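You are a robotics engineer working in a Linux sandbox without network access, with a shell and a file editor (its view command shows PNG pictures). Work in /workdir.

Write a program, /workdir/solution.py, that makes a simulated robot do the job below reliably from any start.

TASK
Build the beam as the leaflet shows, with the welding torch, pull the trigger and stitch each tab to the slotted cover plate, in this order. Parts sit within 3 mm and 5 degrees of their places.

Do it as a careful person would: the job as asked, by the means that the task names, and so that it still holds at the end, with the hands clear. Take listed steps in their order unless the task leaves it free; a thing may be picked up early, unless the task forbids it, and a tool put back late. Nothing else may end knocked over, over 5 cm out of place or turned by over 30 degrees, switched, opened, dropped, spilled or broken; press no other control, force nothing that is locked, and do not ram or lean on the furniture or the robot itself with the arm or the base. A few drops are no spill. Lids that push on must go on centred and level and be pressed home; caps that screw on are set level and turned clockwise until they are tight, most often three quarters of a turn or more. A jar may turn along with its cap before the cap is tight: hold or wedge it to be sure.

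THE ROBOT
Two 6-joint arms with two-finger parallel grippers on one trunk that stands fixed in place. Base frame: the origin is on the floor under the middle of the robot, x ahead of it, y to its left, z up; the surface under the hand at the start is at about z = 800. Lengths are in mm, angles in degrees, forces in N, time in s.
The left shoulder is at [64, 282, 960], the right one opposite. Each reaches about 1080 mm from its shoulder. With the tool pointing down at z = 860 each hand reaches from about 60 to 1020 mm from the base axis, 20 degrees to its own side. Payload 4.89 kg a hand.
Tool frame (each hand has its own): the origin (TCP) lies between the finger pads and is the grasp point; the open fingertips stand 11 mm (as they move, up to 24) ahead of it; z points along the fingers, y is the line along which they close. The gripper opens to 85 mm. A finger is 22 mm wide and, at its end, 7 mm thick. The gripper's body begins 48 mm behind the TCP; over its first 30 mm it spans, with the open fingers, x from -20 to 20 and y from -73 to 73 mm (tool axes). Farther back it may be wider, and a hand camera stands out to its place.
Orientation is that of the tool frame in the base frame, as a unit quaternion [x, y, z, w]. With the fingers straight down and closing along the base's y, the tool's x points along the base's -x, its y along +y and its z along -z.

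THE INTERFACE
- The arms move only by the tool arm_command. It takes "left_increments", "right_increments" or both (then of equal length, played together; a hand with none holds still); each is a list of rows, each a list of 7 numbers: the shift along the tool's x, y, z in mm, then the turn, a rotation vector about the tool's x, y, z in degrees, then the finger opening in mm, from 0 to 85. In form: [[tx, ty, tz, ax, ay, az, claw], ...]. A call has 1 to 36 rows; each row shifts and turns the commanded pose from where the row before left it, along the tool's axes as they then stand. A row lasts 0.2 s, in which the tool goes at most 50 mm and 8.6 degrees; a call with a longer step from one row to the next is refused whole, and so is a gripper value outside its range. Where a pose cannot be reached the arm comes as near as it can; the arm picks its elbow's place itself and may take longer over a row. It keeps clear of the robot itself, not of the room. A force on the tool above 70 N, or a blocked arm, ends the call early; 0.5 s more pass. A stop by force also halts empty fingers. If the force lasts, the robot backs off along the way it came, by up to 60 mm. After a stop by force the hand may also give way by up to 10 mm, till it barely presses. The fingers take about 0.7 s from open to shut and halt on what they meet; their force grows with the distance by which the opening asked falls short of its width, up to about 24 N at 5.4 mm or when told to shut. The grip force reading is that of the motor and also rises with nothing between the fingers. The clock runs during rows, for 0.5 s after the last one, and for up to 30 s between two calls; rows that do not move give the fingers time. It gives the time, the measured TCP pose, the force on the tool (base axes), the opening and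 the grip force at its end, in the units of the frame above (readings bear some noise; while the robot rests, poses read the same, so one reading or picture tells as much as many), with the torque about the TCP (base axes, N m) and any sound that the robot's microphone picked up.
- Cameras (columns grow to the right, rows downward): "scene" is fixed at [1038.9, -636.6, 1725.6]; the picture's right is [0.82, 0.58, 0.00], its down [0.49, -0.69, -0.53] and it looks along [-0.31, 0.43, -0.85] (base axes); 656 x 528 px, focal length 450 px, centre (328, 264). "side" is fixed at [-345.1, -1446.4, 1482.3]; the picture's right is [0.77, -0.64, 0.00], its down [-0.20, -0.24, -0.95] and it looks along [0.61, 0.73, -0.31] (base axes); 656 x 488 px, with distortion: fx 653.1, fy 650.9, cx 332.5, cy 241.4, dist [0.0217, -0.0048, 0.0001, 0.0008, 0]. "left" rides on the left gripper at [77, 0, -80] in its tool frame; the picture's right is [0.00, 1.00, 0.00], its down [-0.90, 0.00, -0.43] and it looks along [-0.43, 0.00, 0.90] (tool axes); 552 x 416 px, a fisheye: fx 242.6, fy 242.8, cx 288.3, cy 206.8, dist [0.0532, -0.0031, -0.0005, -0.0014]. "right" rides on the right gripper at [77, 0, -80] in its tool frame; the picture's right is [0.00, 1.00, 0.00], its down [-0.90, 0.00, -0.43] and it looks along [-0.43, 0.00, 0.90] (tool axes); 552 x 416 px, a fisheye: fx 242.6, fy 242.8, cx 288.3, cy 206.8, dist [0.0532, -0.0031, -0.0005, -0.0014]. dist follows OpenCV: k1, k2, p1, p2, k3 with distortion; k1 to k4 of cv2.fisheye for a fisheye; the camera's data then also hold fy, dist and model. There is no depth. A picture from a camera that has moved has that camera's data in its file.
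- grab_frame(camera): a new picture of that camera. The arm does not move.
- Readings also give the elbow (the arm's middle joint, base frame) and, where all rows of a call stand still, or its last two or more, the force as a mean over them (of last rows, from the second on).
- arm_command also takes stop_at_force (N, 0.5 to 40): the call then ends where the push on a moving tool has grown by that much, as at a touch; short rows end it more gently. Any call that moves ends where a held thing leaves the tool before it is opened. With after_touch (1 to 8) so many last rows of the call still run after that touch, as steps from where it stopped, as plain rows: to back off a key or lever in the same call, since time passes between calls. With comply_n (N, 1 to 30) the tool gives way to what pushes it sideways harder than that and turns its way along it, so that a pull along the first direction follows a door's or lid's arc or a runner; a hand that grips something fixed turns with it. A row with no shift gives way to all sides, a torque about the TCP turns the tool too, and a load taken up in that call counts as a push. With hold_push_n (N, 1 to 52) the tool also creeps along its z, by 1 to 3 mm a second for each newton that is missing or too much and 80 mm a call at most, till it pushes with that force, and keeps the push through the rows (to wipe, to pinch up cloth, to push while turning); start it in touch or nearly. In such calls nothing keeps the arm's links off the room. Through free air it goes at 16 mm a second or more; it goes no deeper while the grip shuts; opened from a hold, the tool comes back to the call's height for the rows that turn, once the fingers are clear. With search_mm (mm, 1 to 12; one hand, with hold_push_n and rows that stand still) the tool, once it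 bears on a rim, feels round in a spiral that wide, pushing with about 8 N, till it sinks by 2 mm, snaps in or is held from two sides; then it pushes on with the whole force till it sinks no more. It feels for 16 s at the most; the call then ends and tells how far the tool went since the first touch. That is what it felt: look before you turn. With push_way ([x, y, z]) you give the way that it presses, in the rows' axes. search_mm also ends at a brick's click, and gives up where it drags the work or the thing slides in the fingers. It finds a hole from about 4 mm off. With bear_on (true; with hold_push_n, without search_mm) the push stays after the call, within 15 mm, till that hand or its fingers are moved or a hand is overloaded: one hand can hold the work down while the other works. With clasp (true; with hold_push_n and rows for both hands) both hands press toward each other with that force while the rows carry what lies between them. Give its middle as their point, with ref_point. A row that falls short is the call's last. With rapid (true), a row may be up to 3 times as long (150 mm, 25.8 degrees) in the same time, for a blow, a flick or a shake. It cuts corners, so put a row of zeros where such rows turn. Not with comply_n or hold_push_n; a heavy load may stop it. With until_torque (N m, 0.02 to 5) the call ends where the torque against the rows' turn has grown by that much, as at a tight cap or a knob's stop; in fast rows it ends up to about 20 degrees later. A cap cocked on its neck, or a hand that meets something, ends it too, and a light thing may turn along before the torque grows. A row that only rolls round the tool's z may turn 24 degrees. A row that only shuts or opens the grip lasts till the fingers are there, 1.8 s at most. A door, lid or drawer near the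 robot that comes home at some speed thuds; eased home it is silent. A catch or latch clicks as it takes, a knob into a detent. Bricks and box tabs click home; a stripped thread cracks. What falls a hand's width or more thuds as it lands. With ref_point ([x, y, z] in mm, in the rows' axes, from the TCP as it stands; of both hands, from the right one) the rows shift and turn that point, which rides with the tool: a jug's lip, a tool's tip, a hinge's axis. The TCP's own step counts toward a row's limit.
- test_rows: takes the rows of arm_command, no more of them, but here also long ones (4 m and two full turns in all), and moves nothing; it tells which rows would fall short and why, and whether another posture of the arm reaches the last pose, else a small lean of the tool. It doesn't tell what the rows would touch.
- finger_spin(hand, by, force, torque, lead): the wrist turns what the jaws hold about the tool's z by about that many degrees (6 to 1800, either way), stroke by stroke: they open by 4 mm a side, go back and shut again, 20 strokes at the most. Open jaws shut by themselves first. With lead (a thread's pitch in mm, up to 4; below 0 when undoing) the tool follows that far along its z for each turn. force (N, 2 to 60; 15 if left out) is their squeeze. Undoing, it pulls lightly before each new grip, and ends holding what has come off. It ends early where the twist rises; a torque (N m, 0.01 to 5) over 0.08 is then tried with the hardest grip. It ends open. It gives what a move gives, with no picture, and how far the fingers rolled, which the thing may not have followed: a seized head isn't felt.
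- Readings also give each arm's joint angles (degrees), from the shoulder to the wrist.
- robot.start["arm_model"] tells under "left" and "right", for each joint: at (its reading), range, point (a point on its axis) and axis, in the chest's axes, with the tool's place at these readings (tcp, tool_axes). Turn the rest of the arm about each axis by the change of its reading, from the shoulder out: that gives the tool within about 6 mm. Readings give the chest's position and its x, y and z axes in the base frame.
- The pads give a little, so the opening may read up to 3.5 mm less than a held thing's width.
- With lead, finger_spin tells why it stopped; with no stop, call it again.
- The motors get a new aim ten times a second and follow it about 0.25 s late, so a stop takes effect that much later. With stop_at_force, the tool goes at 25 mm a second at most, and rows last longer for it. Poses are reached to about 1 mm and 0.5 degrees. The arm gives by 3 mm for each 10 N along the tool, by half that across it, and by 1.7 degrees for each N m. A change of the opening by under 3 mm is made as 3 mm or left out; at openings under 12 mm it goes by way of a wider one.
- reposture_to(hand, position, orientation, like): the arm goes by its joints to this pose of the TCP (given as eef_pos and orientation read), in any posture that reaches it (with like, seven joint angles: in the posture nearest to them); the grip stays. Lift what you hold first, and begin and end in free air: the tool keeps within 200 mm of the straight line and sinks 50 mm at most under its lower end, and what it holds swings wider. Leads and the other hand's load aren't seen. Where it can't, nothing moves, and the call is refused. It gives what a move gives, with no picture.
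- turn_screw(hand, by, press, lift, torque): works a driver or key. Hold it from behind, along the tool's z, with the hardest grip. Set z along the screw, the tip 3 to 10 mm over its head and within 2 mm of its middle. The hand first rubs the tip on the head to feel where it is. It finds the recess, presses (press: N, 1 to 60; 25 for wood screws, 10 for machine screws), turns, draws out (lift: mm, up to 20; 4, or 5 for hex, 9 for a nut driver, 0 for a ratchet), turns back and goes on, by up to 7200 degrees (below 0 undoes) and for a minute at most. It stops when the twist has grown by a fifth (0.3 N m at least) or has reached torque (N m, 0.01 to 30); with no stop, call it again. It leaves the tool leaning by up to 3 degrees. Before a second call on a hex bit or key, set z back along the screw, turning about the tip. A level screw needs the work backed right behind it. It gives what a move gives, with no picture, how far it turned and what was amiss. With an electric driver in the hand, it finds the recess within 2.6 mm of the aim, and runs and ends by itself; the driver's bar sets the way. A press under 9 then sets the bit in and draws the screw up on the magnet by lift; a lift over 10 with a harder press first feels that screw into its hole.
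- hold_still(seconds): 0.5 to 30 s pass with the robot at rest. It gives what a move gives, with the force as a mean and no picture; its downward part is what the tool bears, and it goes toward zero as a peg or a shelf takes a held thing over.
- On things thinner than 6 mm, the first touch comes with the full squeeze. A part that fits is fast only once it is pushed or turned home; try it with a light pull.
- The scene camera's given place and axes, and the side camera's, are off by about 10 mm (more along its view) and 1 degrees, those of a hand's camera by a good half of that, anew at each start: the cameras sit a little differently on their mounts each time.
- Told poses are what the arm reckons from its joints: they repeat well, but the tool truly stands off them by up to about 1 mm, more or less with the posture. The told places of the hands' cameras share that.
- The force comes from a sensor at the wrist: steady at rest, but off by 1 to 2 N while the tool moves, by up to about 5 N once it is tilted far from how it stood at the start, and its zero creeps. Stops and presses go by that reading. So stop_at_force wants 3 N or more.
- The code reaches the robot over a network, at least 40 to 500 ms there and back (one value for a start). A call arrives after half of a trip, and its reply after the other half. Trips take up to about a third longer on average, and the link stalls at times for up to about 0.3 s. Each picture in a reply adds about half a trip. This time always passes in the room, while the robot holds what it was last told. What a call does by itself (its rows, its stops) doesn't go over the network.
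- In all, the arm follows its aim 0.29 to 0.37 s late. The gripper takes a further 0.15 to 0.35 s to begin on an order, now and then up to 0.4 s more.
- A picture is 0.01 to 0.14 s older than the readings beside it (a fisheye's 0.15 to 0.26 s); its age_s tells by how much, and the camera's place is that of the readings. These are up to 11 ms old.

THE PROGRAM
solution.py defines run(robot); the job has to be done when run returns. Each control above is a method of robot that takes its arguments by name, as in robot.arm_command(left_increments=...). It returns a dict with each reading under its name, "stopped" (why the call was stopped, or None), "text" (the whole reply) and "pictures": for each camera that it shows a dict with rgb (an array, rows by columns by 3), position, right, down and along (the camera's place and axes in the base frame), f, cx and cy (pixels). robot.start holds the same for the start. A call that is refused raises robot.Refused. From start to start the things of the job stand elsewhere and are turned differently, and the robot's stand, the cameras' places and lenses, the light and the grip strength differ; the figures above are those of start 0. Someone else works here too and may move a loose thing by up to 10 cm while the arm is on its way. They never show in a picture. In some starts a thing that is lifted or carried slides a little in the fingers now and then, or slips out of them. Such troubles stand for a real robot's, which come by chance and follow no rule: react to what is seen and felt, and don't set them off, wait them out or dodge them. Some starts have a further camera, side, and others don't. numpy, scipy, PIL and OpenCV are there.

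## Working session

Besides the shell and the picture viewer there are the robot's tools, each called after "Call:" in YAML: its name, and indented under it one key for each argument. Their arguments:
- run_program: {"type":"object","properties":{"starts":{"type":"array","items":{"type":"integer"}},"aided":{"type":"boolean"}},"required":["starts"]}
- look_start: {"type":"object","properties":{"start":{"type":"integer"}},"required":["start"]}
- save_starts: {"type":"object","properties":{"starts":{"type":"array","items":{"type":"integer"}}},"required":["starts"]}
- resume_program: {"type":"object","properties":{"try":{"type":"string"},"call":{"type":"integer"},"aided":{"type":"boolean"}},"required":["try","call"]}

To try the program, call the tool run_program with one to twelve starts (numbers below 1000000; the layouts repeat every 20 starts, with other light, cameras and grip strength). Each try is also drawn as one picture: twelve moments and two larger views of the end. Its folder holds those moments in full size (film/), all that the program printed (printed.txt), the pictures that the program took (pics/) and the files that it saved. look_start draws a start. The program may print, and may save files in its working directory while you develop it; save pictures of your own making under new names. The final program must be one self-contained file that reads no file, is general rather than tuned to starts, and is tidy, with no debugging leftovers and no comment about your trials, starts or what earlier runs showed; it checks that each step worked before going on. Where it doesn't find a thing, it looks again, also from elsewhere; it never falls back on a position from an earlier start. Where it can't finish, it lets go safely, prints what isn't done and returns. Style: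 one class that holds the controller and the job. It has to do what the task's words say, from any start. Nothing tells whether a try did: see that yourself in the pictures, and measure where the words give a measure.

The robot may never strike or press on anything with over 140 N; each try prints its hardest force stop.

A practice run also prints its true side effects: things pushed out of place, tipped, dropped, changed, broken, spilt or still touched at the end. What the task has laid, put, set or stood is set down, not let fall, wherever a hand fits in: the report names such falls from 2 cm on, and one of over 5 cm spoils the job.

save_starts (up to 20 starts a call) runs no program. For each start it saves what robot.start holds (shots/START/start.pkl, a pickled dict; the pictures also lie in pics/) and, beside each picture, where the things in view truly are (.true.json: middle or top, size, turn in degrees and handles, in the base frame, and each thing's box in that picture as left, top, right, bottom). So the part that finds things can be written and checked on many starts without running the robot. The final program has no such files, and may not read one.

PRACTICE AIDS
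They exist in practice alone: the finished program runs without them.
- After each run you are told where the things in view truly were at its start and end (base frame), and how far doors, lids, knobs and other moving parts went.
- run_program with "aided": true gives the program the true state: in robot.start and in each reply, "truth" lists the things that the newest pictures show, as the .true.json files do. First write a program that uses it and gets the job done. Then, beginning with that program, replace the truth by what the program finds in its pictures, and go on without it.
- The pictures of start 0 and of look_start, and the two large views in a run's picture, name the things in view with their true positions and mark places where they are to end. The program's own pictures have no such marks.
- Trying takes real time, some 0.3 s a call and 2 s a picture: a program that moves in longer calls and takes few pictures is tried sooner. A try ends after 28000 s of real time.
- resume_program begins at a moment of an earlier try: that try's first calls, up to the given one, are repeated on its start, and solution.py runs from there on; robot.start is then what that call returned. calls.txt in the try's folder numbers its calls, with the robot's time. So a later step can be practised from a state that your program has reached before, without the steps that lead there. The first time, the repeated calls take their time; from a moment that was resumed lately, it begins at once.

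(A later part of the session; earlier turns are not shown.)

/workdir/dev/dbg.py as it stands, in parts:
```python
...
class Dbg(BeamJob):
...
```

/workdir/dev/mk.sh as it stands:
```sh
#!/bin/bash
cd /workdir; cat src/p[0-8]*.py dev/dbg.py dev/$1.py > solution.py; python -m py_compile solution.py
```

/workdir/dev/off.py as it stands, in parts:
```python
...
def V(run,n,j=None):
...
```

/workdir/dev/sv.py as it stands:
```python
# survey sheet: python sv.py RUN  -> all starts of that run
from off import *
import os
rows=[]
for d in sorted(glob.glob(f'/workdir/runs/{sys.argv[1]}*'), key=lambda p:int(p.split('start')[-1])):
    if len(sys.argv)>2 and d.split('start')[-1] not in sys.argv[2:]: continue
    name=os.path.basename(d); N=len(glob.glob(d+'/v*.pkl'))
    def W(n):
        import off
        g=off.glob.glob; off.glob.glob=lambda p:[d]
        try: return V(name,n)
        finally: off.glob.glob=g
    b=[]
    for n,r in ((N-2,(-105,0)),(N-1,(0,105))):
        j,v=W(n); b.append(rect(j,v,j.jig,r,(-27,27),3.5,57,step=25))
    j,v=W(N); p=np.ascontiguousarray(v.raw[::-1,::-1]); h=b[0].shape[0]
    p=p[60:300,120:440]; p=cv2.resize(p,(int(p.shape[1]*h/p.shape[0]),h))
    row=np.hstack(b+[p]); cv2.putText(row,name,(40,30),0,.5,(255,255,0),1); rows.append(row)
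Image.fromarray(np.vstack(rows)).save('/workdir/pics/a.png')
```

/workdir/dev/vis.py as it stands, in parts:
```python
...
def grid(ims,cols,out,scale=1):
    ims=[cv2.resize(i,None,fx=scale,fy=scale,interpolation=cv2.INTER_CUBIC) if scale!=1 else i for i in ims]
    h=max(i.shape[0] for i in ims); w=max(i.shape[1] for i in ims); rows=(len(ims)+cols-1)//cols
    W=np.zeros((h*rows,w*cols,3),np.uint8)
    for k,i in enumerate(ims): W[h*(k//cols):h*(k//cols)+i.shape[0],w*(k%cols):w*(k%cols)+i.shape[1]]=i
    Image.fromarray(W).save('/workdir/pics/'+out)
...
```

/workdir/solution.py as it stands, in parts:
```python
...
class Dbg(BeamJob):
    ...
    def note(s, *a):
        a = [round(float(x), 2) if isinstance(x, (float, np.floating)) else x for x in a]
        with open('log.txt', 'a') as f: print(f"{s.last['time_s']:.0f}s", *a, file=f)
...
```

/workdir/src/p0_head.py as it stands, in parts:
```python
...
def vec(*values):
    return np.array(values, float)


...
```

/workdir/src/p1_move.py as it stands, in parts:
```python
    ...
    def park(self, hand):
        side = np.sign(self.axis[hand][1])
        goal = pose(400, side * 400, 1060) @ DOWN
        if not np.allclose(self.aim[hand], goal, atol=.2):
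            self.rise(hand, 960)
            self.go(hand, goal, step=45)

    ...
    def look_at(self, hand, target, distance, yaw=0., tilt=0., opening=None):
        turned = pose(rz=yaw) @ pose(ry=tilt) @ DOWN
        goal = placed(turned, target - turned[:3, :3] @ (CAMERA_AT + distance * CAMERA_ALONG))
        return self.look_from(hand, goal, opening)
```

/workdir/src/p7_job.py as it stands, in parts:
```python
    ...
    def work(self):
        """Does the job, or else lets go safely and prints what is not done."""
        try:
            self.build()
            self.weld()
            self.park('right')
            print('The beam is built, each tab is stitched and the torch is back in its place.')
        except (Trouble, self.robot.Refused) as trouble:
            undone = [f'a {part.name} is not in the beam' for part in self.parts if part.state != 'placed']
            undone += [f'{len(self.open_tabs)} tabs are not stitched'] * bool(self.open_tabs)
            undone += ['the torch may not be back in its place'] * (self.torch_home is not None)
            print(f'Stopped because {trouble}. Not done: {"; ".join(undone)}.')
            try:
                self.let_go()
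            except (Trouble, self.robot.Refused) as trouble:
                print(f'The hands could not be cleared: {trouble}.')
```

Call:
run_program:
  starts: [45,46,47,48,49,50,51,52]

```text
start 45: the program ran to its end; ended at 948 s after 447 calls; force stops 0; side effects: none; picture: runs/069_start45/film.png
truly, at the start (base frame, mm): long notched rail middle [715.0, 197.0, 829.0], turned 0.0 degrees; long notched rail middle [715.0, 157.0, 829.0], turned 0.0 degrees; short cross rib middle [634.0, 87.0, 831.0], turned -90.0 degrees; short cross rib middle [688.0, 87.0, 831.0], turned -90.0 degrees; short cross rib middle [742.0, 87.0, 831.0], turned -90.0 degrees; short cross rib middle [796.0, 87.0, 831.0], turned -90.0 degrees; slotted cover plate middle [715.0, -9.0, 827.0], turned 0.0 degrees; welding torch middle [845.0, -341.0, 814.0], turned -144.0 degrees; welding magnet middle [655.0, 276.0, 808.0], turned 10.0 degrees; steel test coupon middle [650.0, -385.0, 803.0], turned -86.0 degrees; trigger mode dial middle [830.0, 395.0, 1068.0], turned to 0.0 degrees (shut 0.0, open 70.0); beam jig middle [685.0, -185.0, 813.0], turned -90.0 degrees; magnetic earth clamp middle [645.0, 415.0, 831.0], turned -90.0 degrees; beam parts board middle [715.0, 85.0, 812.0], turned -90.0 degrees; gas test button middle [832.0, 462.0, 985.0], slid to -0.0 (shut 0.0, open 4.0); steel test coupon middle [773.0, -418.0, 803.0], turned -118.0 degrees
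truly, at the end (base frame, mm): long notched rail middle [665.0, -186.0, 832.0], turned -90.0 degrees; long notched rail middle [705.0, -186.0, 832.0], turned -90.0 degrees; short cross rib middle [685.0, -260.0, 834.0], turned 0.0 degrees; short cross rib middle [685.0, -211.0, 834.0], turned 0.0 degrees; short cross rib middle [685.0, -160.0, 834.0], turned 0.0 degrees; short cross rib middle [686.0, -110.0, 834.0], turned 0.0 degrees; slotted cover plate middle [685.0, -185.0, 854.0], turned -90.0 degrees; welding torch middle [841.0, -341.0, 814.0], turned -143.0 degrees; beam jig middle [685.0, -186.0, 813.0], turned -90.0 degrees; gas nozzle middle [815.0, -167.0, 813.0], turned -143.0 degrees; beam parts board middle [715.0, 85.0, 812.0], turned -90.0 degrees; steel test coupon middle [650.0, -385.0, 803.0], turned -86.0 degrees; steel test coupon middle [773.0, -418.0, 803.0], turned -118.0 degrees; leaflet middle [965.0, 60.0, 933.0], turned -90.0 degrees; flat steel plate middle [954.0, -322.0, 803.0], turned -95.0 degrees; torch trigger middle [858.0, -417.0, 815.0], slid to -0.0 (shut 0.0, open 4.0)
truly, parts that move: trigger mode dial turns from 0 (shut) to 70 (open) degrees: 0 at the start, 0 to 0 on the way, 0 at the end; gas test button slides from 0 (shut) to 4 (open) mm: -0 at the start, -0 to -0 on the way, -0 at the end; current dial turns from 0 (shut) to 200 (open) degrees: 100 at the start, 100 to 100 on the way, 100 at the end; torch trigger slides from 0 (shut) to 4 (open) mm: -0 at the start, -0 to 4.1 on the way, -0 at the end; welder power switch turns from 0 (shut) to 90 (open) degrees: 90 at the start, 90 to 90 on the way, 90 at the end
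The beam is built, each tab is stitched and the torch is back in its place.

start 46: the program ran to its end; ended at 700 s after 321 calls; force stops 0; side effects: none; picture: runs/069_start46/film.png
truly, at the start (base frame, mm): long notched rail middle [615.0, 347.0, 829.0], turned 0.0 degrees; long notched rail middle [615.0, 307.0, 829.0], turned 0.0 degrees; short cross rib middle [534.0, 237.0, 831.0], turned -90.0 degrees; short cross rib middle [588.0, 237.0, 831.0], turned -90.0 degrees; short cross rib middle [642.0, 237.0, 831.0], turned -90.0 degrees; short cross rib middle [696.0, 237.0, 831.0], turned -90.0 degrees; slotted cover plate middle [615.0, 141.0, 827.0], turned 0.0 degrees; welding torch middle [745.0, -191.0, 814.0], turned -144.0 degrees; trigger mode dial middle [730.0, 545.0, 1068.0], turned to 0.0 degrees (shut 0.0, open 70.0); current dial middle [730.0, 665.0, 1068.0], turned to 100.0 degrees (shut 0.0, open 200.0); welder power switch middle [730.0, 680.0, 985.0], turned to 90.0 degrees (shut 0.0, open 90.0); beam jig middle [585.0, -35.0, 813.0], turned -90.0 degrees; steel test coupon middle [550.0, -235.0, 803.0], turned -86.0 degrees; earth plug middle [708.0, 670.0, 875.0], turned -90.0 degrees; magnetic earth clamp middle [545.0, 565.0, 831.0], turned -90.0 degrees; steel test coupon middle [658.0, -241.0, 803.0], turned -109.0 degrees
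truly, at the end (base frame, mm): long notched rail middle [565.0, -35.0, 832.0], turned -90.0 degrees; long notched rail middle [605.0, -35.0, 832.0], turned -90.0 degrees; short cross rib middle [585.0, -110.0, 834.0], turned 0.0 degrees; short cross rib middle [585.0, -61.0, 834.0], turned 0.0 degrees; short cross rib middle [584.0, -10.0, 834.0], turned 1.0 degrees; short cross rib middle [584.0, 40.0, 834.0], turned 0.0 degrees; slotted cover plate middle [585.0, -35.0, 854.0], turned -90.0 degrees; welding torch middle [743.0, -191.0, 814.0], turned -143.0 degrees; beam jig middle [585.0, -35.0, 813.0], turned -90.0 degrees; gas nozzle middle [716.0, -17.0, 813.0], turned -143.0 degrees; beam parts board middle [615.0, 235.0, 812.0], turned -90.0 degrees; steel test coupon middle [550.0, -235.0, 803.0], turned -86.0 degrees; steel test coupon middle [658.0, -241.0, 803.0], turned -109.0 degrees; wire brush middle [545.0, -500.0, 820.0], turned 93.0 degrees; leaflet middle [865.0, 210.0, 933.0], turned -90.0 degrees; torch trigger middle [760.0, -267.0, 815.0], slid to -0.0 (shut 0.0, open 4.0)
truly, parts that move: trigger mode dial turns from 0 (shut) to 70 (open) degrees: 0 at the start, 0 to 0 on the way, 0 at the end; current dial turns from 0 (shut) to 200 (open) degrees: 100 at the start, 100 to 100 on the way, 100 at the end; welder power switch turns from 0 (shut) to 90 (open) degrees: 90 at the start, 90 to 90 on the way, 90 at the end; torch trigger slides from 0 (shut) to 4 (open) mm: -0 at the start, -0 to 4.1 on the way, -0 at the end
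The beam is built, each tab is stitched and the torch is back in its place.

start 47: the program ran to its end; ended at 728 s after 316 calls; force stops 0; side effects: none; picture: runs/069_start47/film.png
truly, at the start (base frame, mm): long notched rail middle [665.0, 247.0, 829.0], turned 0.0 degrees; long notched rail middle [665.0, 207.0, 829.0], turned 0.0 degrees; short cross rib middle [584.0, 137.0, 831.0], turned -90.0 degrees; short cross rib middle [638.0, 137.0, 831.0], turned -90.0 degrees; short cross rib middle [692.0, 137.0, 831.0], turned -90.0 degrees; short cross rib middle [746.0, 137.0, 831.0], turned -90.0 degrees; slotted cover plate middle [665.0, 41.0, 827.0], turned 0.0 degrees; welding torch middle [795.0, -291.0, 814.0], turned -144.0 degrees; beam jig middle [635.0, -135.0, 813.0], turned -90.0 degrees; steel test coupon middle [600.0, -335.0, 803.0], turned -86.0 degrees; steel test coupon middle [693.0, -356.0, 803.0], turned -102.0 degrees; welding magnet middle [605.0, 326.0, 808.0], turned 10.0 degrees; trigger mode dial middle [780.0, 445.0, 1068.0], turned to 0.0 degrees (shut 0.0, open 70.0); gas nozzle middle [770.0, -117.0, 813.0], turned -144.0 degrees; beam parts board middle [665.0, 135.0, 812.0], turned -90.0 degrees; magnetic earth clamp middle [595.0, 465.0, 831.0], turned -90.0 degrees
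truly, at the end (base frame, mm): long notched rail middle [615.0, -135.0, 832.0], turned -90.0 degrees; long notched rail middle [655.0, -135.0, 832.0], turned -90.0 degrees; short cross rib middle [635.0, -211.0, 834.0], turned 0.0 degrees; short cross rib middle [635.0, -160.0, 834.0], turned 0.0 degrees; short cross rib middle [635.0, -110.0, 834.0], turned 0.0 degrees; short cross rib middle [636.0, -60.0, 834.0], turned 0.0 degrees; slotted cover plate middle [635.0, -135.0, 854.0], turned -90.0 degrees; welding torch middle [793.0, -291.0, 814.0], turned -143.0 degrees; beam jig middle [635.0, -135.0, 813.0], turned -90.0 degrees; gas nozzle middle [767.0, -117.0, 813.0], turned -143.0 degrees; beam parts board middle [665.0, 135.0, 812.0], turned -90.0 degrees; steel test coupon middle [600.0, -335.0, 803.0], turned -86.0 degrees; steel test coupon middle [693.0, -356.0, 803.0], turned -102.0 degrees; leaflet middle [915.0, 110.0, 933.0], turned -90.0 degrees; flat steel plate middle [897.0, -275.0, 803.0], turned -97.0 degrees; torch trigger middle [810.0, -367.0, 815.0], slid to -0.0 (shut 0.0, open 4.0)
truly, parts that move: trigger mode dial turns from 0 (shut) to 70 (open) degrees: 0 at the start, 0 to 0 on the way, 0 at the end; torch trigger slides from 0 (shut) to 4 (open) mm: -0 at the start, -0 to 4.1 on the way, -0 at the end; current dial turns from 0 (shut) to 200 (open) degrees: 100 at the start, 100 to 100 on the way, 100 at the end; gas test button slides from 0 (shut) to 4 (open) mm: -0 at the start, -0 to -0 on the way, -0 at the end; welder power switch turns from 0 (shut) to 90 (open) degrees: 90 at the start, 90 to 90 on the way, 90 at the end
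The beam is built, each tab is stitched and the torch is back in its place.

start 48: the program ran to its end; ended at 598 s after 317 calls; force stops 0; side effects: none; picture: runs/069_start48/film.png
truly, at the start (base frame, mm): long notched rail middle [615.0, 247.0, 829.0], turned 0.0 degrees; long notched rail middle [615.0, 207.0, 829.0], turned 0.0 degrees; short cross rib middle [534.0, 137.0, 831.0], turned -90.0 degrees; short cross rib middle [588.0, 137.0, 831.0], turned -90.0 degrees; short cross rib middle [642.0, 137.0, 831.0], turned -90.0 degrees; short cross rib middle [696.0, 137.0, 831.0], turned -90.0 degrees; slotted cover plate middle [615.0, 41.0, 827.0], turned 0.0 degrees; welding torch middle [745.0, -291.0, 814.0], turned -144.0 degrees; trigger mode dial middle [730.0, 445.0, 1068.0], turned to 0.0 degrees (shut 0.0, open 70.0); beam jig middle [585.0, -135.0, 813.0], turned -90.0 degrees; steel test coupon middle [550.0, -335.0, 803.0], turned -86.0 degrees; welding magnet middle [555.0, 326.0, 808.0], turned 10.0 degrees; beam parts board middle [615.0, 135.0, 812.0], turned -90.0 degrees; steel test coupon middle [645.0, -361.0, 803.0], turned -85.0 degrees; gas test button middle [733.0, 512.0, 985.0], slid to -0.0 (shut 0.0, open 4.0); gas nozzle middle [720.0, -117.0, 813.0], turned -144.0 degrees
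truly, at the end (base frame, mm): long notched rail middle [565.0, -136.0, 832.0], turned -90.0 degrees; long notched rail middle [605.0, -135.0, 832.0], turned -90.0 degrees; short cross rib middle [585.0, -210.0, 834.0], turned 0.0 degrees; short cross rib middle [586.0, -160.0, 834.0], turned 0.0 degrees; short cross rib middle [586.0, -111.0, 834.0], turned 0.0 degrees; short cross rib middle [585.0, -61.0, 834.0], turned 1.0 degrees; slotted cover plate middle [585.0, -136.0, 854.0], turned -90.0 degrees; welding torch middle [744.0, -291.0, 814.0], turned -144.0 degrees; beam jig middle [585.0, -135.0, 813.0], turned -90.0 degrees; gas nozzle middle [719.0, -117.0, 813.0], turned -144.0 degrees; beam parts board middle [615.0, 135.0, 812.0], turned -90.0 degrees; steel test coupon middle [550.0, -335.0, 803.0], turned -86.0 degrees; steel test coupon middle [645.0, -361.0, 803.0], turned -85.0 degrees; leaflet middle [865.0, 110.0, 933.0], turned -90.0 degrees; wire brush middle [545.0, -600.0, 820.0], turned 93.0 degrees; torch trigger middle [761.0, -367.0, 815.0], slid to -0.0 (shut 0.0, open 4.0)
truly, parts that move: trigger mode dial turns from 0 (shut) to 70 (open) degrees: 0 at the start, 0 to 0 on the way, 0 at the end; gas test button slides from 0 (shut) to 4 (open) mm: -0 at the start, -0 to -0 on the way, -0 at the end; current dial turns from 0 (shut) to 200 (open) degrees: 100 at the start, 100 to 100 on the way, 100 at the end; torch trigger slides from 0 (shut) to 4 (open) mm: -0 at the start, -0 to 4.1 on the way, -0 at the end
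The beam is built, each tab is stitched and the torch is back in its place.

start 49: the program ran to its end; ended at 618 s after 319 calls; force stops 0; side effects: none; picture: runs/069_start49/film.png
truly, at the start (base frame, mm): long notched rail middle [665.0, 297.0, 829.0], turned 0.0 degrees; long notched rail middle [665.0, 257.0, 829.0], turned 0.0 degrees; short cross rib middle [584.0, 187.0, 831.0], turned -90.0 degrees; short cross rib middle [638.0, 187.0, 831.0], turned -90.0 degrees; short cross rib middle [692.0, 187.0, 831.0], turned -90.0 degrees; short cross rib middle [746.0, 187.0, 831.0], turned -90.0 degrees; slotted cover plate middle [665.0, 91.0, 827.0], turned 0.0 degrees; welding torch middle [795.0, -241.0, 814.0], turned -144.0 degrees; trigger mode dial middle [780.0, 495.0, 1068.0], turned to 0.0 degrees (shut 0.0, open 70.0); current dial middle [780.0, 615.0, 1068.0], turned to 100.0 degrees (shut 0.0, open 200.0); welding magnet middle [605.0, 376.0, 808.0], turned 10.0 degrees; magnetic earth clamp middle [595.0, 515.0, 831.0], turned -90.0 degrees; welder power switch middle [780.0, 630.0, 985.0], turned to 90.0 degrees (shut 0.0, open 90.0); beam jig middle [635.0, -85.0, 813.0], turned -90.0 degrees; steel test coupon middle [600.0, -285.0, 803.0], turned -86.0 degrees; earth plug middle [758.0, 620.0, 875.0], turned -90.0 degrees
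truly, at the end (base frame, mm): long notched rail middle [615.0, -86.0, 832.0], turned -90.0 degrees; long notched rail middle [655.0, -86.0, 832.0], turned -90.0 degrees; short cross rib middle [635.0, -160.0, 834.0], turned 0.0 degrees; short cross rib middle [635.0, -111.0, 834.0], turned -1.0 degrees; short cross rib middle [634.0, -61.0, 834.0], turned 0.0 degrees; short cross rib middle [635.0, -11.0, 834.0], turned 0.0 degrees; slotted cover plate middle [635.0, -86.0, 854.0], turned -90.0 degrees; welding torch middle [793.0, -240.0, 814.0], turned -144.0 degrees; beam jig middle [635.0, -85.0, 813.0], turned -90.0 degrees; gas nozzle middle [768.0, -66.0, 813.0], turned -144.0 degrees; beam parts board middle [665.0, 185.0, 812.0], turned -90.0 degrees; steel test coupon middle [600.0, -285.0, 803.0], turned -86.0 degrees; steel test coupon middle [720.0, -313.0, 803.0], turned -110.0 degrees; leaflet middle [915.0, 160.0, 933.0], turned -90.0 degrees; wire brush middle [595.0, -550.0, 820.0], turned 93.0 degrees; torch trigger middle [809.0, -316.0, 815.0], slid to -0.0 (shut 0.0, open 4.0)
truly, parts that move: trigger mode dial turns from 0 (shut) to 70 (open) degrees: 0 at the start, 0 to 0 on the way, 0 at the end; current dial turns from 0 (shut) to 200 (open) degrees: 100 at the start, 100 to 100 on the way, 100 at the end; welder power switch turns from 0 (shut) to 90 (open) degrees: 90 at the start, 90 to 90 on the way, 90 at the end; torch trigger slides from 0 (shut) to 4 (open) mm: -0 at the start, -0 to 4 on the way, -0 at the end
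The beam is built, each tab is stitched and the torch is back in its place.

start 50: the program ran to its end; ended at 685 s after 316 calls; force stops 0; side effects: none; picture: runs/069_start50/film.png
truly, at the start (base frame, mm): long notched rail middle [615.0, 297.0, 829.0], turned 0.0 degrees; long notched rail middle [615.0, 257.0, 829.0], turned 0.0 degrees; short cross rib middle [534.0, 187.0, 831.0], turned -90.0 degrees; short cross rib middle [588.0, 187.0, 831.0], turned -90.0 degrees; short cross rib middle [642.0, 187.0, 831.0], turned -90.0 degrees; short cross rib middle [696.0, 187.0, 831.0], turned -90.0 degrees; slotted cover plate middle [615.0, 91.0, 827.0], turned 0.0 degrees; welding torch middle [745.0, -241.0, 814.0], turned -144.0 degrees; trigger mode dial middle [730.0, 495.0, 1068.0], turned to 0.0 degrees (shut 0.0, open 70.0); welding magnet middle [555.0, 376.0, 808.0], turned 10.0 degrees; magnetic earth clamp middle [545.0, 515.0, 831.0], turned -90.0 degrees; beam parts board middle [615.0, 185.0, 812.0], turned -90.0 degrees; steel test coupon middle [550.0, -285.0, 803.0], turned -86.0 degrees; welder power switch middle [730.0, 630.0, 985.0], turned to 90.0 degrees (shut 0.0, open 90.0); beam jig middle [585.0, -85.0, 813.0], turned -90.0 degrees; earth plug middle [708.0, 620.0, 875.0], turned -90.0 degrees
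truly, at the end (base frame, mm): long notched rail middle [565.0, -85.0, 832.0], turned -90.0 degrees; long notched rail middle [605.0, -85.0, 832.0], turned -90.0 degrees; short cross rib middle [585.0, -160.0, 834.0], turned 0.0 degrees; short cross rib middle [585.0, -110.0, 834.0], turned 0.0 degrees; short cross rib middle [586.0, -60.0, 834.0], turned 0.0 degrees; short cross rib middle [585.0, -10.0, 834.0], turned 0.0 degrees; slotted cover plate middle [585.0, -85.0, 854.0], turned -90.0 degrees; welding torch middle [743.0, -240.0, 814.0], turned -144.0 degrees; beam jig middle [585.0, -85.0, 813.0], turned -90.0 degrees; gas nozzle middle [717.0, -66.0, 813.0], turned -144.0 degrees; beam parts board middle [615.0, 185.0, 812.0], turned -90.0 degrees; steel test coupon middle [550.0, -285.0, 803.0], turned -86.0 degrees; steel test coupon middle [704.0, -303.0, 803.0], turned -96.0 degrees; wire brush middle [545.0, -550.0, 820.0], turned 93.0 degrees; leaflet middle [865.0, 160.0, 933.0], turned -90.0 degrees; flat steel plate middle [850.0, -231.0, 803.0], turned -98.0 degrees
truly, parts that move: trigger mode dial turns from 0 (shut) to 70 (open) degrees: 0 at the start, 0 to 0 on the way, 0 at the end; welder power switch turns from 0 (shut) to 90 (open) degrees: 90 at the start, 90 to 90 on the way, 90 at the end; torch trigger slides from 0 (shut) to 4 (open) mm: -0 at the start, -0 to 4 on the way, -0 at the end; current dial turns from 0 (shut) to 200 (open) degrees: 100 at the start, 100 to 100 on the way, 100 at the end
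The beam is built, each tab is stitched and the torch is back in its place.

start 51: the program ran to its end; ended at 611 s after 317 calls; force stops 0; side effects: none; picture: runs/069_start51/film.png
truly, at the start (base frame, mm): long notched rail middle [665.0, 297.0, 829.0], turned 0.0 degrees; long notched rail middle [665.0, 257.0, 829.0], turned 0.0 degrees; short cross rib middle [584.0, 187.0, 831.0], turned -90.0 degrees; short cross rib middle [638.0, 187.0, 831.0], turned -90.0 degrees; short cross rib middle [692.0, 187.0, 831.0], turned -90.0 degrees; short cross rib middle [746.0, 187.0, 831.0], turned -90.0 degrees; slotted cover plate middle [665.0, 91.0, 827.0], turned 0.0 degrees; welding torch middle [795.0, -241.0, 814.0], turned -144.0 degrees; trigger mode dial middle [780.0, 495.0, 1068.0], turned to 0.0 degrees (shut 0.0, open 70.0); gas test button middle [783.0, 562.0, 985.0], slid to -0.0 (shut 0.0, open 4.0); welding magnet middle [605.0, 376.0, 808.0], turned 10.0 degrees; beam parts board middle [665.0, 185.0, 812.0], turned -90.0 degrees; current dial middle [780.0, 615.0, 1068.0], turned to 100.0 degrees (shut 0.0, open 200.0); magnetic earth clamp middle [595.0, 515.0, 831.0], turned -90.0 degrees; welder power switch middle [780.0, 630.0, 985.0], turned to 90.0 degrees (shut 0.0, open 90.0); steel test coupon middle [600.0, -285.0, 803.0], turned -86.0 degrees
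truly, at the end (base frame, mm): long notched rail middle [615.0, -86.0, 832.0], turned -90.0 degrees; long notched rail middle [655.0, -86.0, 832.0], turned -90.0 degrees; short cross rib middle [634.0, -160.0, 834.0], turned 0.0 degrees; short cross rib middle [635.0, -111.0, 834.0], turned -1.0 degrees; short cross rib middle [635.0, -61.0, 834.0], turned 0.0 degrees; short cross rib middle [635.0, -11.0, 834.0], turned 0.0 degrees; slotted cover plate middle [635.0, -86.0, 854.0], turned -90.0 degrees; welding torch middle [793.0, -241.0, 814.0], turned -144.0 degrees; beam jig middle [635.0, -85.0, 813.0], turned -90.0 degrees; gas nozzle middle [767.0, -67.0, 813.0], turned -144.0 degrees; beam parts board middle [665.0, 185.0, 812.0], turned -90.0 degrees; steel test coupon middle [600.0, -285.0, 803.0], turned -86.0 degrees; steel test coupon middle [747.0, -308.0, 803.0], turned -112.0 degrees; leaflet middle [915.0, 160.0, 933.0], turned -90.0 degrees; wire brush middle [595.0, -550.0, 820.0], turned 93.0 degrees; torch trigger middle [809.0, -317.0, 815.0], slid to -0.0 (shut 0.0, open 4.0)
truly, parts that move: trigger mode dial turns from 0 (shut) to 70 (open) degrees: 0 at the start, 0 to 0 on the way, 0 at the end; gas test button slides from 0 (shut) to 4 (open) mm: -0 at the start, -0 to -0 on the way, -0 at the end; current dial turns from 0 (shut) to 200 (open) degrees: 100 at the start, 100 to 100 on the way, 100 at the end; welder power switch turns from 0 (shut) to 90 (open) degrees: 90 at the start, 90 to 90 on the way, 90 at the end; torch trigger slides from 0 (shut) to 4 (open) mm: -0 at the start, -0 to 4.1 on the way, -0 at the end
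The beam is built, each tab is stitched and the torch is back in its place.

start 52: the program ran to its end; ended at 684 s after 316 calls; force stops 0; side effects: none; picture: runs/069_start52/film.png
truly, at the start (base frame, mm): long notched rail middle [715.0, 397.0, 829.0], turned 0.0 degrees; long notched rail middle [715.0, 357.0, 829.0], turned 0.0 degrees; short cross rib middle [634.0, 287.0, 831.0], turned -90.0 degrees; short cross rib middle [688.0, 287.0, 831.0], turned -90.0 degrees; short cross rib middle [742.0, 287.0, 831.0], turned -90.0 degrees; short cross rib middle [796.0, 287.0, 831.0], turned -90.0 degrees; slotted cover plate middle [715.0, 191.0, 827.0], turned 0.0 degrees; welding torch middle [845.0, -141.0, 814.0], turned -144.0 degrees; beam jig middle [685.0, 15.0, 813.0], turned -90.0 degrees; steel test coupon middle [650.0, -185.0, 803.0], turned -86.0 degrees; welding magnet middle [655.0, 476.0, 808.0], turned 10.0 degrees; beam parts board middle [715.0, 285.0, 812.0], turned -90.0 degrees; gas test button middle [833.0, 662.0, 985.0], slid to -0.0 (shut 0.0, open 4.0); magnetic earth clamp middle [645.0, 615.0, 831.0], turned -90.0 degrees; current dial middle [830.0, 715.0, 1068.0], turned to 100.0 degrees (shut 0.0, open 200.0); gas nozzle middle [820.0, 33.0, 813.0], turned -144.0 degrees
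truly, at the end (base frame, mm): long notched rail middle [665.0, 14.0, 832.0], turned -90.0 degrees; long notched rail middle [705.0, 14.0, 832.0], turned -90.0 degrees; short cross rib middle [685.0, -61.0, 834.0], turned 0.0 degrees; short cross rib middle [685.0, -11.0, 834.0], turned 0.0 degrees; short cross rib middle [685.0, 39.0, 834.0], turned 0.0 degrees; short cross rib middle [686.0, 89.0, 834.0], turned 0.0 degrees; slotted cover plate middle [685.0, 14.0, 854.0], turned -90.0 degrees; welding torch middle [843.0, -140.0, 814.0], turned -144.0 degrees; beam jig middle [685.0, 15.0, 813.0], turned -90.0 degrees; gas nozzle middle [817.0, 34.0, 813.0], turned -144.0 degrees; beam parts board middle [715.0, 285.0, 812.0], turned -90.0 degrees; steel test coupon middle [650.0, -185.0, 803.0], turned -86.0 degrees; steel test coupon middle [810.0, -208.0, 803.0], turned -114.0 degrees; leaflet middle [965.0, 260.0, 933.0], turned -90.0 degrees; torch trigger middle [859.0, -217.0, 815.0], slid to -0.0 (shut 0.0, open 4.0); wire brush middle [645.0, -450.0, 820.0], turned 93.0 degrees
truly, parts that move: gas test button slides from 0 (shut) to 4 (open) mm: -0 at the start, -0 to -0 on the way, -0 at the end; current dial turns from 0 (shut) to 200 (open) degrees: 100 at the start, 100 to 100 on the way, 100 at the end; torch trigger slides from 0 (shut) to 4 (open) mm: -0 at the start, -0 to 4.1 on the way, -0 at the end; trigger mode dial turns from 0 (shut) to 70 (open) degrees: 0 at the start, 0 to 0 on the way, 0 at the end; welder power switch turns from 0 (shut) to 90 (open) degrees: 90 at the start, 90 to 90 on the way, 90 at the end
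The beam is built, each tab is stitched and the torch is back in its place.
```

```bash
cd /workdir/dev; python sv.py 069; cd ..; grep "MOVE\|SHORT\|search\|touch\|steepen\|missed" runs/069*/log.txt | grep -v " pic " | cut -c10-170 | head -40
```

```text
start45/log.txt:404s search [687.2  86.8] 0.87 [687.54  87.12 809.55  -0.06   0.33  89.91]
start45/log.txt:738s MOVE None ['heard: click'] ['stitch_tabs', 'regrip', 'grip', 'go']
start46/log.txt:497s MOVE None ['heard: click'] ['stitch_tabs', 'regrip', 'grip', 'go']
start47/log.txt:509s MOVE None ['heard: click'] ['stitch_tabs', 'regrip', 'grip', 'go']
start48/log.txt:415s MOVE None ['heard: click'] ['stitch_tabs', 'regrip', 'grip', 'go']
start49/log.txt:438s MOVE None ['heard: click'] ['stitch_tabs', 'regrip', 'grip', 'go']
start50/log.txt:487s MOVE None ['heard: click'] ['stitch_tabs', 'regrip', 'grip', 'go']
start51/log.txt:426s MOVE None ['heard: click'] ['stitch_tabs', 'regrip', 'grip', 'go']
start52/log.txt:472s MOVE None ['heard: click'] ['stitch_tabs', 'regrip', 'grip', 'go']
```

View /workdir/pics/a.png

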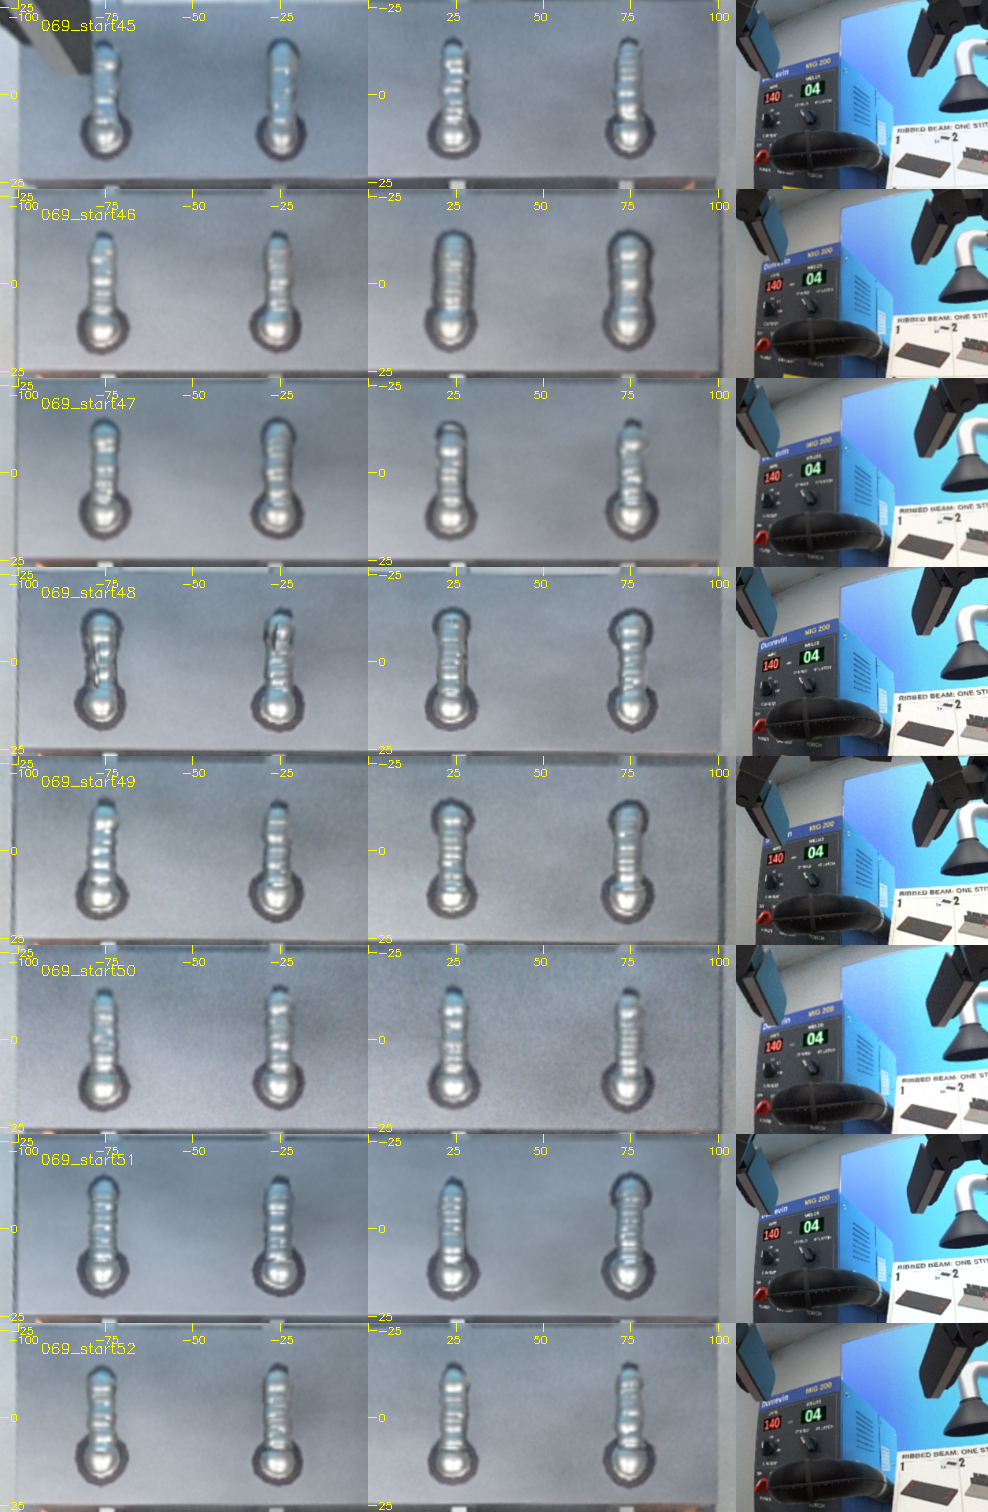

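```bash
cd /workdir; grep -v " pic \|try" runs/069_start45/log.txt | cut -c1-140 | sed -n 1,75p | grep -v "refresh\|in hand"; ls pics | head -50 | tr '\n' ' '
```

```text
5s spot jig 0.84
71s spot board 0.81
85s locate rail [ 0.02  0.21  0.05 -0.03  0.04 -0.02] 0.93
100s grasp 4.0 [0.1, -1.3, 1.2]
118s insert (0, 0) 5.3 [ 0.08  0.18 -5.35 -0.    0.28  0.22] [0.3, -0.4, -1.0]
127s insert (0.8, 0) 5.3 [-0.02 -0.12 -5.35 -0.33  0.12 -0.11] [0.0, -0.6, -1.2]
136s insert (-0.8, 0) 5.5 [ 0.38 -0.33 -5.55 -0.24  0.04 -0.02] [0.2, 5.0, -1.6]
145s insert (1.6, 0) 5.5 [-0.32 -0.32 -5.55  0.08  0.04 -0.11] [-0.2, -4.8, -2.2]
154s insert (-1.6, 0) 5.3 [ 0.18  0.17 -5.35 -0.08 -0.12 -0.1 ] [0.6, 0.5, -1.9]
165s SYNC right [-3.28  0.19  0.   -0.   -0.64  0.21] [-3.18  0.09 -0.1  -0.   -0.64  0.21]
165s seated [ 0.03 -0.01  1.05  0.06  0.02  0.23] 0.94
173s locate rail [-0.15  0.07  0.01 -0.    0.01 -0.02] 0.86
187s grasp 4.0 [1.0, 1.1, 0.1]
206s insert (0, 0) 14.2 [ -0.62  -0.17 -14.21   0.18  -0.28   0.22] [1.0, -0.2, -2.1]
215s insert (0.8, 0) 12.1 [ -0.52   0.24 -12.11  -0.22  -0.53   0.46] [0.4, -0.1, -2.9]
224s insert (-0.8, 0) 9.0 [ 0.19  0.05 -9.01  0.1  -0.53  0.06] [0.9, 0.1, -1.1]
233s insert (1.6, 0) 8.6 [-0.31 -0.14 -8.61 -0.06 -0.37  0.06] [0.6, 0.5, -1.7]
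243s insert (-1.6, 0) 9.3 [-0.31  0.04 -9.31  0.18 -0.28  0.06] [1.1, 0.5, -0.9]
251s seated [-1.94 -0.06  5.72  0.17  1.39  0.61] 0.83
265s grasp 4.0 [2.7, 0.6, -0.4]
282s insert (0, 0) 6.2 [-0.08  0.36 -6.2  -0.   -0.58  0.18] [0.6, 0.0, -0.2]
291s insert (0.8, 0) 6.2 [-0.78 -0.04 -6.2  -0.08 -0.34 -0.06] [0.6, 0.0, -0.4]
300s insert (-0.8, 0) 5.5 [ 0.32  0.16 -5.5  -0.   -0.58 -0.06] [0.2, -0.2, -1.0]
310s insert (1.6, 0) 2.2 [-0.56 -0.55 -2.21  0.08  0.31 -0.06] [0.8, 0.1, -2.4]
317s SYNC left [ 1.33  0.94 -0.85 -0.4  -0.57  0.44] [ 1.33  0.84 -0.75 -0.4  -0.57  0.44]
317s seated [0.3  0.09 0.24 0.12 0.03 0.06] 0.75
327s locate rib [ 0.19  0.36 -0.    0.01  0.02 -0.1 ] 0.85
341s grasp 4.0 [-0.3, 0.2, 0.1]
361s insert (0, 0) -0.1 [-0.44  0.06  0.1  -0.17 -0.21  0.23] [0.5, -0.1, 0.7]
367s seated [ 0.54  0.07  3.48 -0.22 -0.06 -0.22] 0.89
371s locate rib [-0.13  0.16  0.01  0.01  0.01 -0.11] 0.84
385s grasp 4.0 [0.3, -0.2, 0.3]
397s SYNC right [ 1.76  1.04  0.2   0.34  0.03 -0.13] [ 1.66  1.02  0.3   0.34  0.03 -0.13]
404s search [687.2  86.8] 0.87 [687.54  87.12 809.55  -0.06   0.33  89.91]
446s   closer [687.62  87.26 809.65  -0.     0.22  89.98] 0.86
463s grasp 4.0 [0.4, -0.6, 0.1]
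484s insert (0, 0) 0.6 [-0.28  0.08 -0.65 -0.09 -0.15  0.22] [0.5, 0.0, 0.9]
489s seated [ 0.15  0.24  1.83 -0.19 -0.2  -0.11] 0.84
499s SYNC left [ 1.36 -1.64  2.39  0.16  0.16 -0.16] [ 1.46 -1.34  2.38  0.16  0.32 -0.16]
499s locate rib [-0.23 -0.    0.01 -0.   -0.01 -0.03] 0.81
513s grasp 4.0 [0.8, 0.1, -0.2]
a.png b.png b1.png beads.png beads020.png beads021.png beads022.png beads023.png gb.png glow.png m0.png m1.png r11.png r12.png r13.png tq.png 
```

```bash
cd /workdir; cat > dev/l1.py <<'E'
def run(robot):
    j = Dbg(robot)
    j.park('right')
    for z in (975, 890):
        j.look_at('left', vec(865 + (z - 933) * .5, 110, z), 170, 0, -35, 85)
E
dev/mk.sh l1
```

```text
(no output)
```

Call:
run_program:
  starts: [48]
  aided: true

```text
start 48: the program ran to its end; ended at 7 s after 5 calls; force stops 0; side effects: none; picture: runs/070_start48/film.png
truly, at the start (base frame, mm): long notched rail middle [615.0, 247.0, 829.0], turned 0.0 degrees; long notched rail middle [615.0, 207.0, 829.0], turned 0.0 degrees; short cross rib middle [534.0, 137.0, 831.0], turned -90.0 degrees; short cross rib middle [588.0, 137.0, 831.0], turned -90.0 degrees; short cross rib middle [642.0, 137.0, 831.0], turned -90.0 degrees; short cross rib middle [696.0, 137.0, 831.0], turned -90.0 degrees; slotted cover plate middle [615.0, 41.0, 827.0], turned 0.0 degrees; welding torch middle [745.0, -291.0, 814.0], turned -144.0 degrees; trigger mode dial middle [730.0, 445.0, 1068.0], turned to 0.0 degrees (shut 0.0, open 70.0); beam jig middle [585.0, -135.0, 813.0], turned -90.0 degrees; steel test coupon middle [550.0, -335.0, 803.0], turned -86.0 degrees; welding magnet middle [555.0, 326.0, 808.0], turned 10.0 degrees; beam parts board middle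 [615.0, 135.0, 812.0], turned -90.0 degrees; steel test coupon middle [645.0, -361.0, 803.0], turned -85.0 degrees; gas test button middle [733.0, 512.0, 985.0], slid to -0.0 (shut 0.0, open 4.0); gas nozzle middle [720.0, -117.0, 813.0], turned -144.0 degrees
truly, at the end (base frame, mm): long notched rail middle [615.0, 247.0, 829.0], turned 0.0 degrees; long notched rail middle [615.0, 207.0, 829.0], turned 0.0 degrees; short cross rib middle [534.0, 137.0, 831.0], turned -90.0 degrees; short cross rib middle [588.0, 137.0, 831.0], turned -90.0 degrees; short cross rib middle [642.0, 137.0, 831.0], turned -90.0 degrees; short cross rib middle [696.0, 137.0, 831.0], turned -90.0 degrees; slotted cover plate middle [615.0, 41.0, 827.0], turned 0.0 degrees; welding torch middle [745.0, -291.0, 814.0], turned -144.0 degrees; leaflet middle [865.0, 110.0, 933.0], turned -90.0 degrees; beam parts board middle [615.0, 135.0, 812.0], turned -90.0 degrees; long steel tee joint middle [1009.0, 101.0, 830.0], turned -90.0 degrees; gas nozzle middle [720.0, -117.0, 813.0], turned -144.0 degrees; steel test coupon middle [550.0, -335.0, 803.0], turned -86.0 degrees; front magnet handle middle [1100.0, 79.0, 873.0], turned to 180.0 degrees (shut 0.0, open 180.0); wire brush middle [545.0, -600.0, 820.0], turned 93.0 degrees; steel test coupon middle [645.0, -361.0, 803.0], turned -85.0 degrees
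truly, parts that move: trigger mode dial turns from 0 (shut) to 70 (open) degrees: 0 at the start, 0 to 0 on the way, 0 at the end; gas test button slides from 0 (shut) to 4 (open) mm: -0 at the start, -0 to -0 on the way, -0 at the end; front magnet handle turns from 0 (shut) to 180 (open) degrees: 180 at the start, 180 to 180 on the way, 180 at the end
```

```bash
cd /workdir/dev; python - <<'E'
from off import *
grid([cv2.resize(np.ascontiguousarray(V('070',n)[1].raw[::-1,::-1]),None,fx=1.6,fy=1.6,interpolation=cv2.INTER_CUBIC) for n in (1,2)],2,'a.png')
E
```

```text
(no output)
```

View /workdir/pics/a.png

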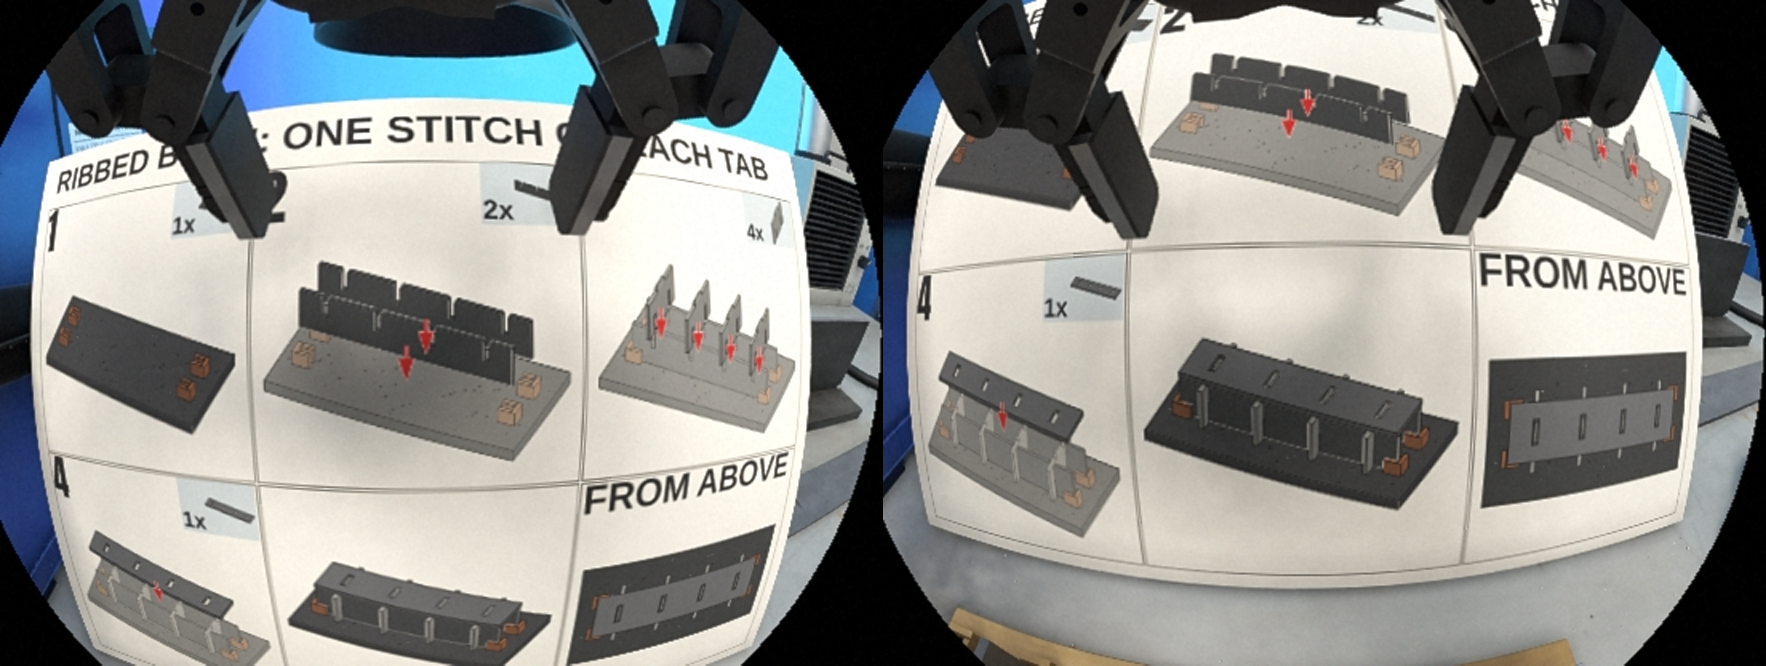

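```bash
cd /workdir; git mv 2>/dev/null; mv src/p35_search.py src/p3_search.py 2>/dev/null; ls src; python - <<'E'
p='src/p7_job.py'
s=open(p).read()
s=s.replace('''            undone = [f'a {part.name} is not in the beam' for part in self.parts if part.state != 'placed']
            undone += [f'{len(self.open_tabs)} tabs are not stitched'] * bool(self.open_tabs)
            undone += ['the torch may not be back in its place'] * (self.torch_home is not None)
''','''            missing = [part.name for part in self.parts if part.state != 'placed']
            undone = [f'still to be fitted: {", ".join(missing)}'] if missing else []
            undone += [f'tabs still to be stitched: {len(self.open_tabs)}'] if self.open_tabs else []
            undone += ['the torch may not be back in its place'] if self.torch_home is not None else []
''').replace("Stopped because {trouble}. Not done: {","Stopped because {trouble}; {")
open(p,'w').write(s)
E
cat > dev/final.py <<'E'
import glob,re
src=''.join(open(f).read() for f in sorted(glob.glob('/workdir/src/p*.py')))
src=''.join(l for l in src.splitlines(True) if not l.strip().startswith('self.note('))
assert 'note(' not in src
compile(src,'s','exec')
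open('/workdir/solution.py','w').write(src)
for i,l in enumerate(src.splitlines(),1):
    if len(l)>120: print(i,len(l),l.strip()[:60])
print(len(src.splitlines()),'lines')
E
python dev/final.py; python -m pyflakes solution.py 2>&1 | head; dev/mk.sh full
```

```text
p0_head.py
p1_move.py
p2_see.py
p3_find.py
p3_search.py
p4_build.py
p5_torch.py
p6_weld.py
p7_job.py
p9_run.py
919 122 T = self.best_of([view], thing, place, [(x, 0, z, 0, 0, 0) f
1275 lines
python3.13: No module named pyflakes
```

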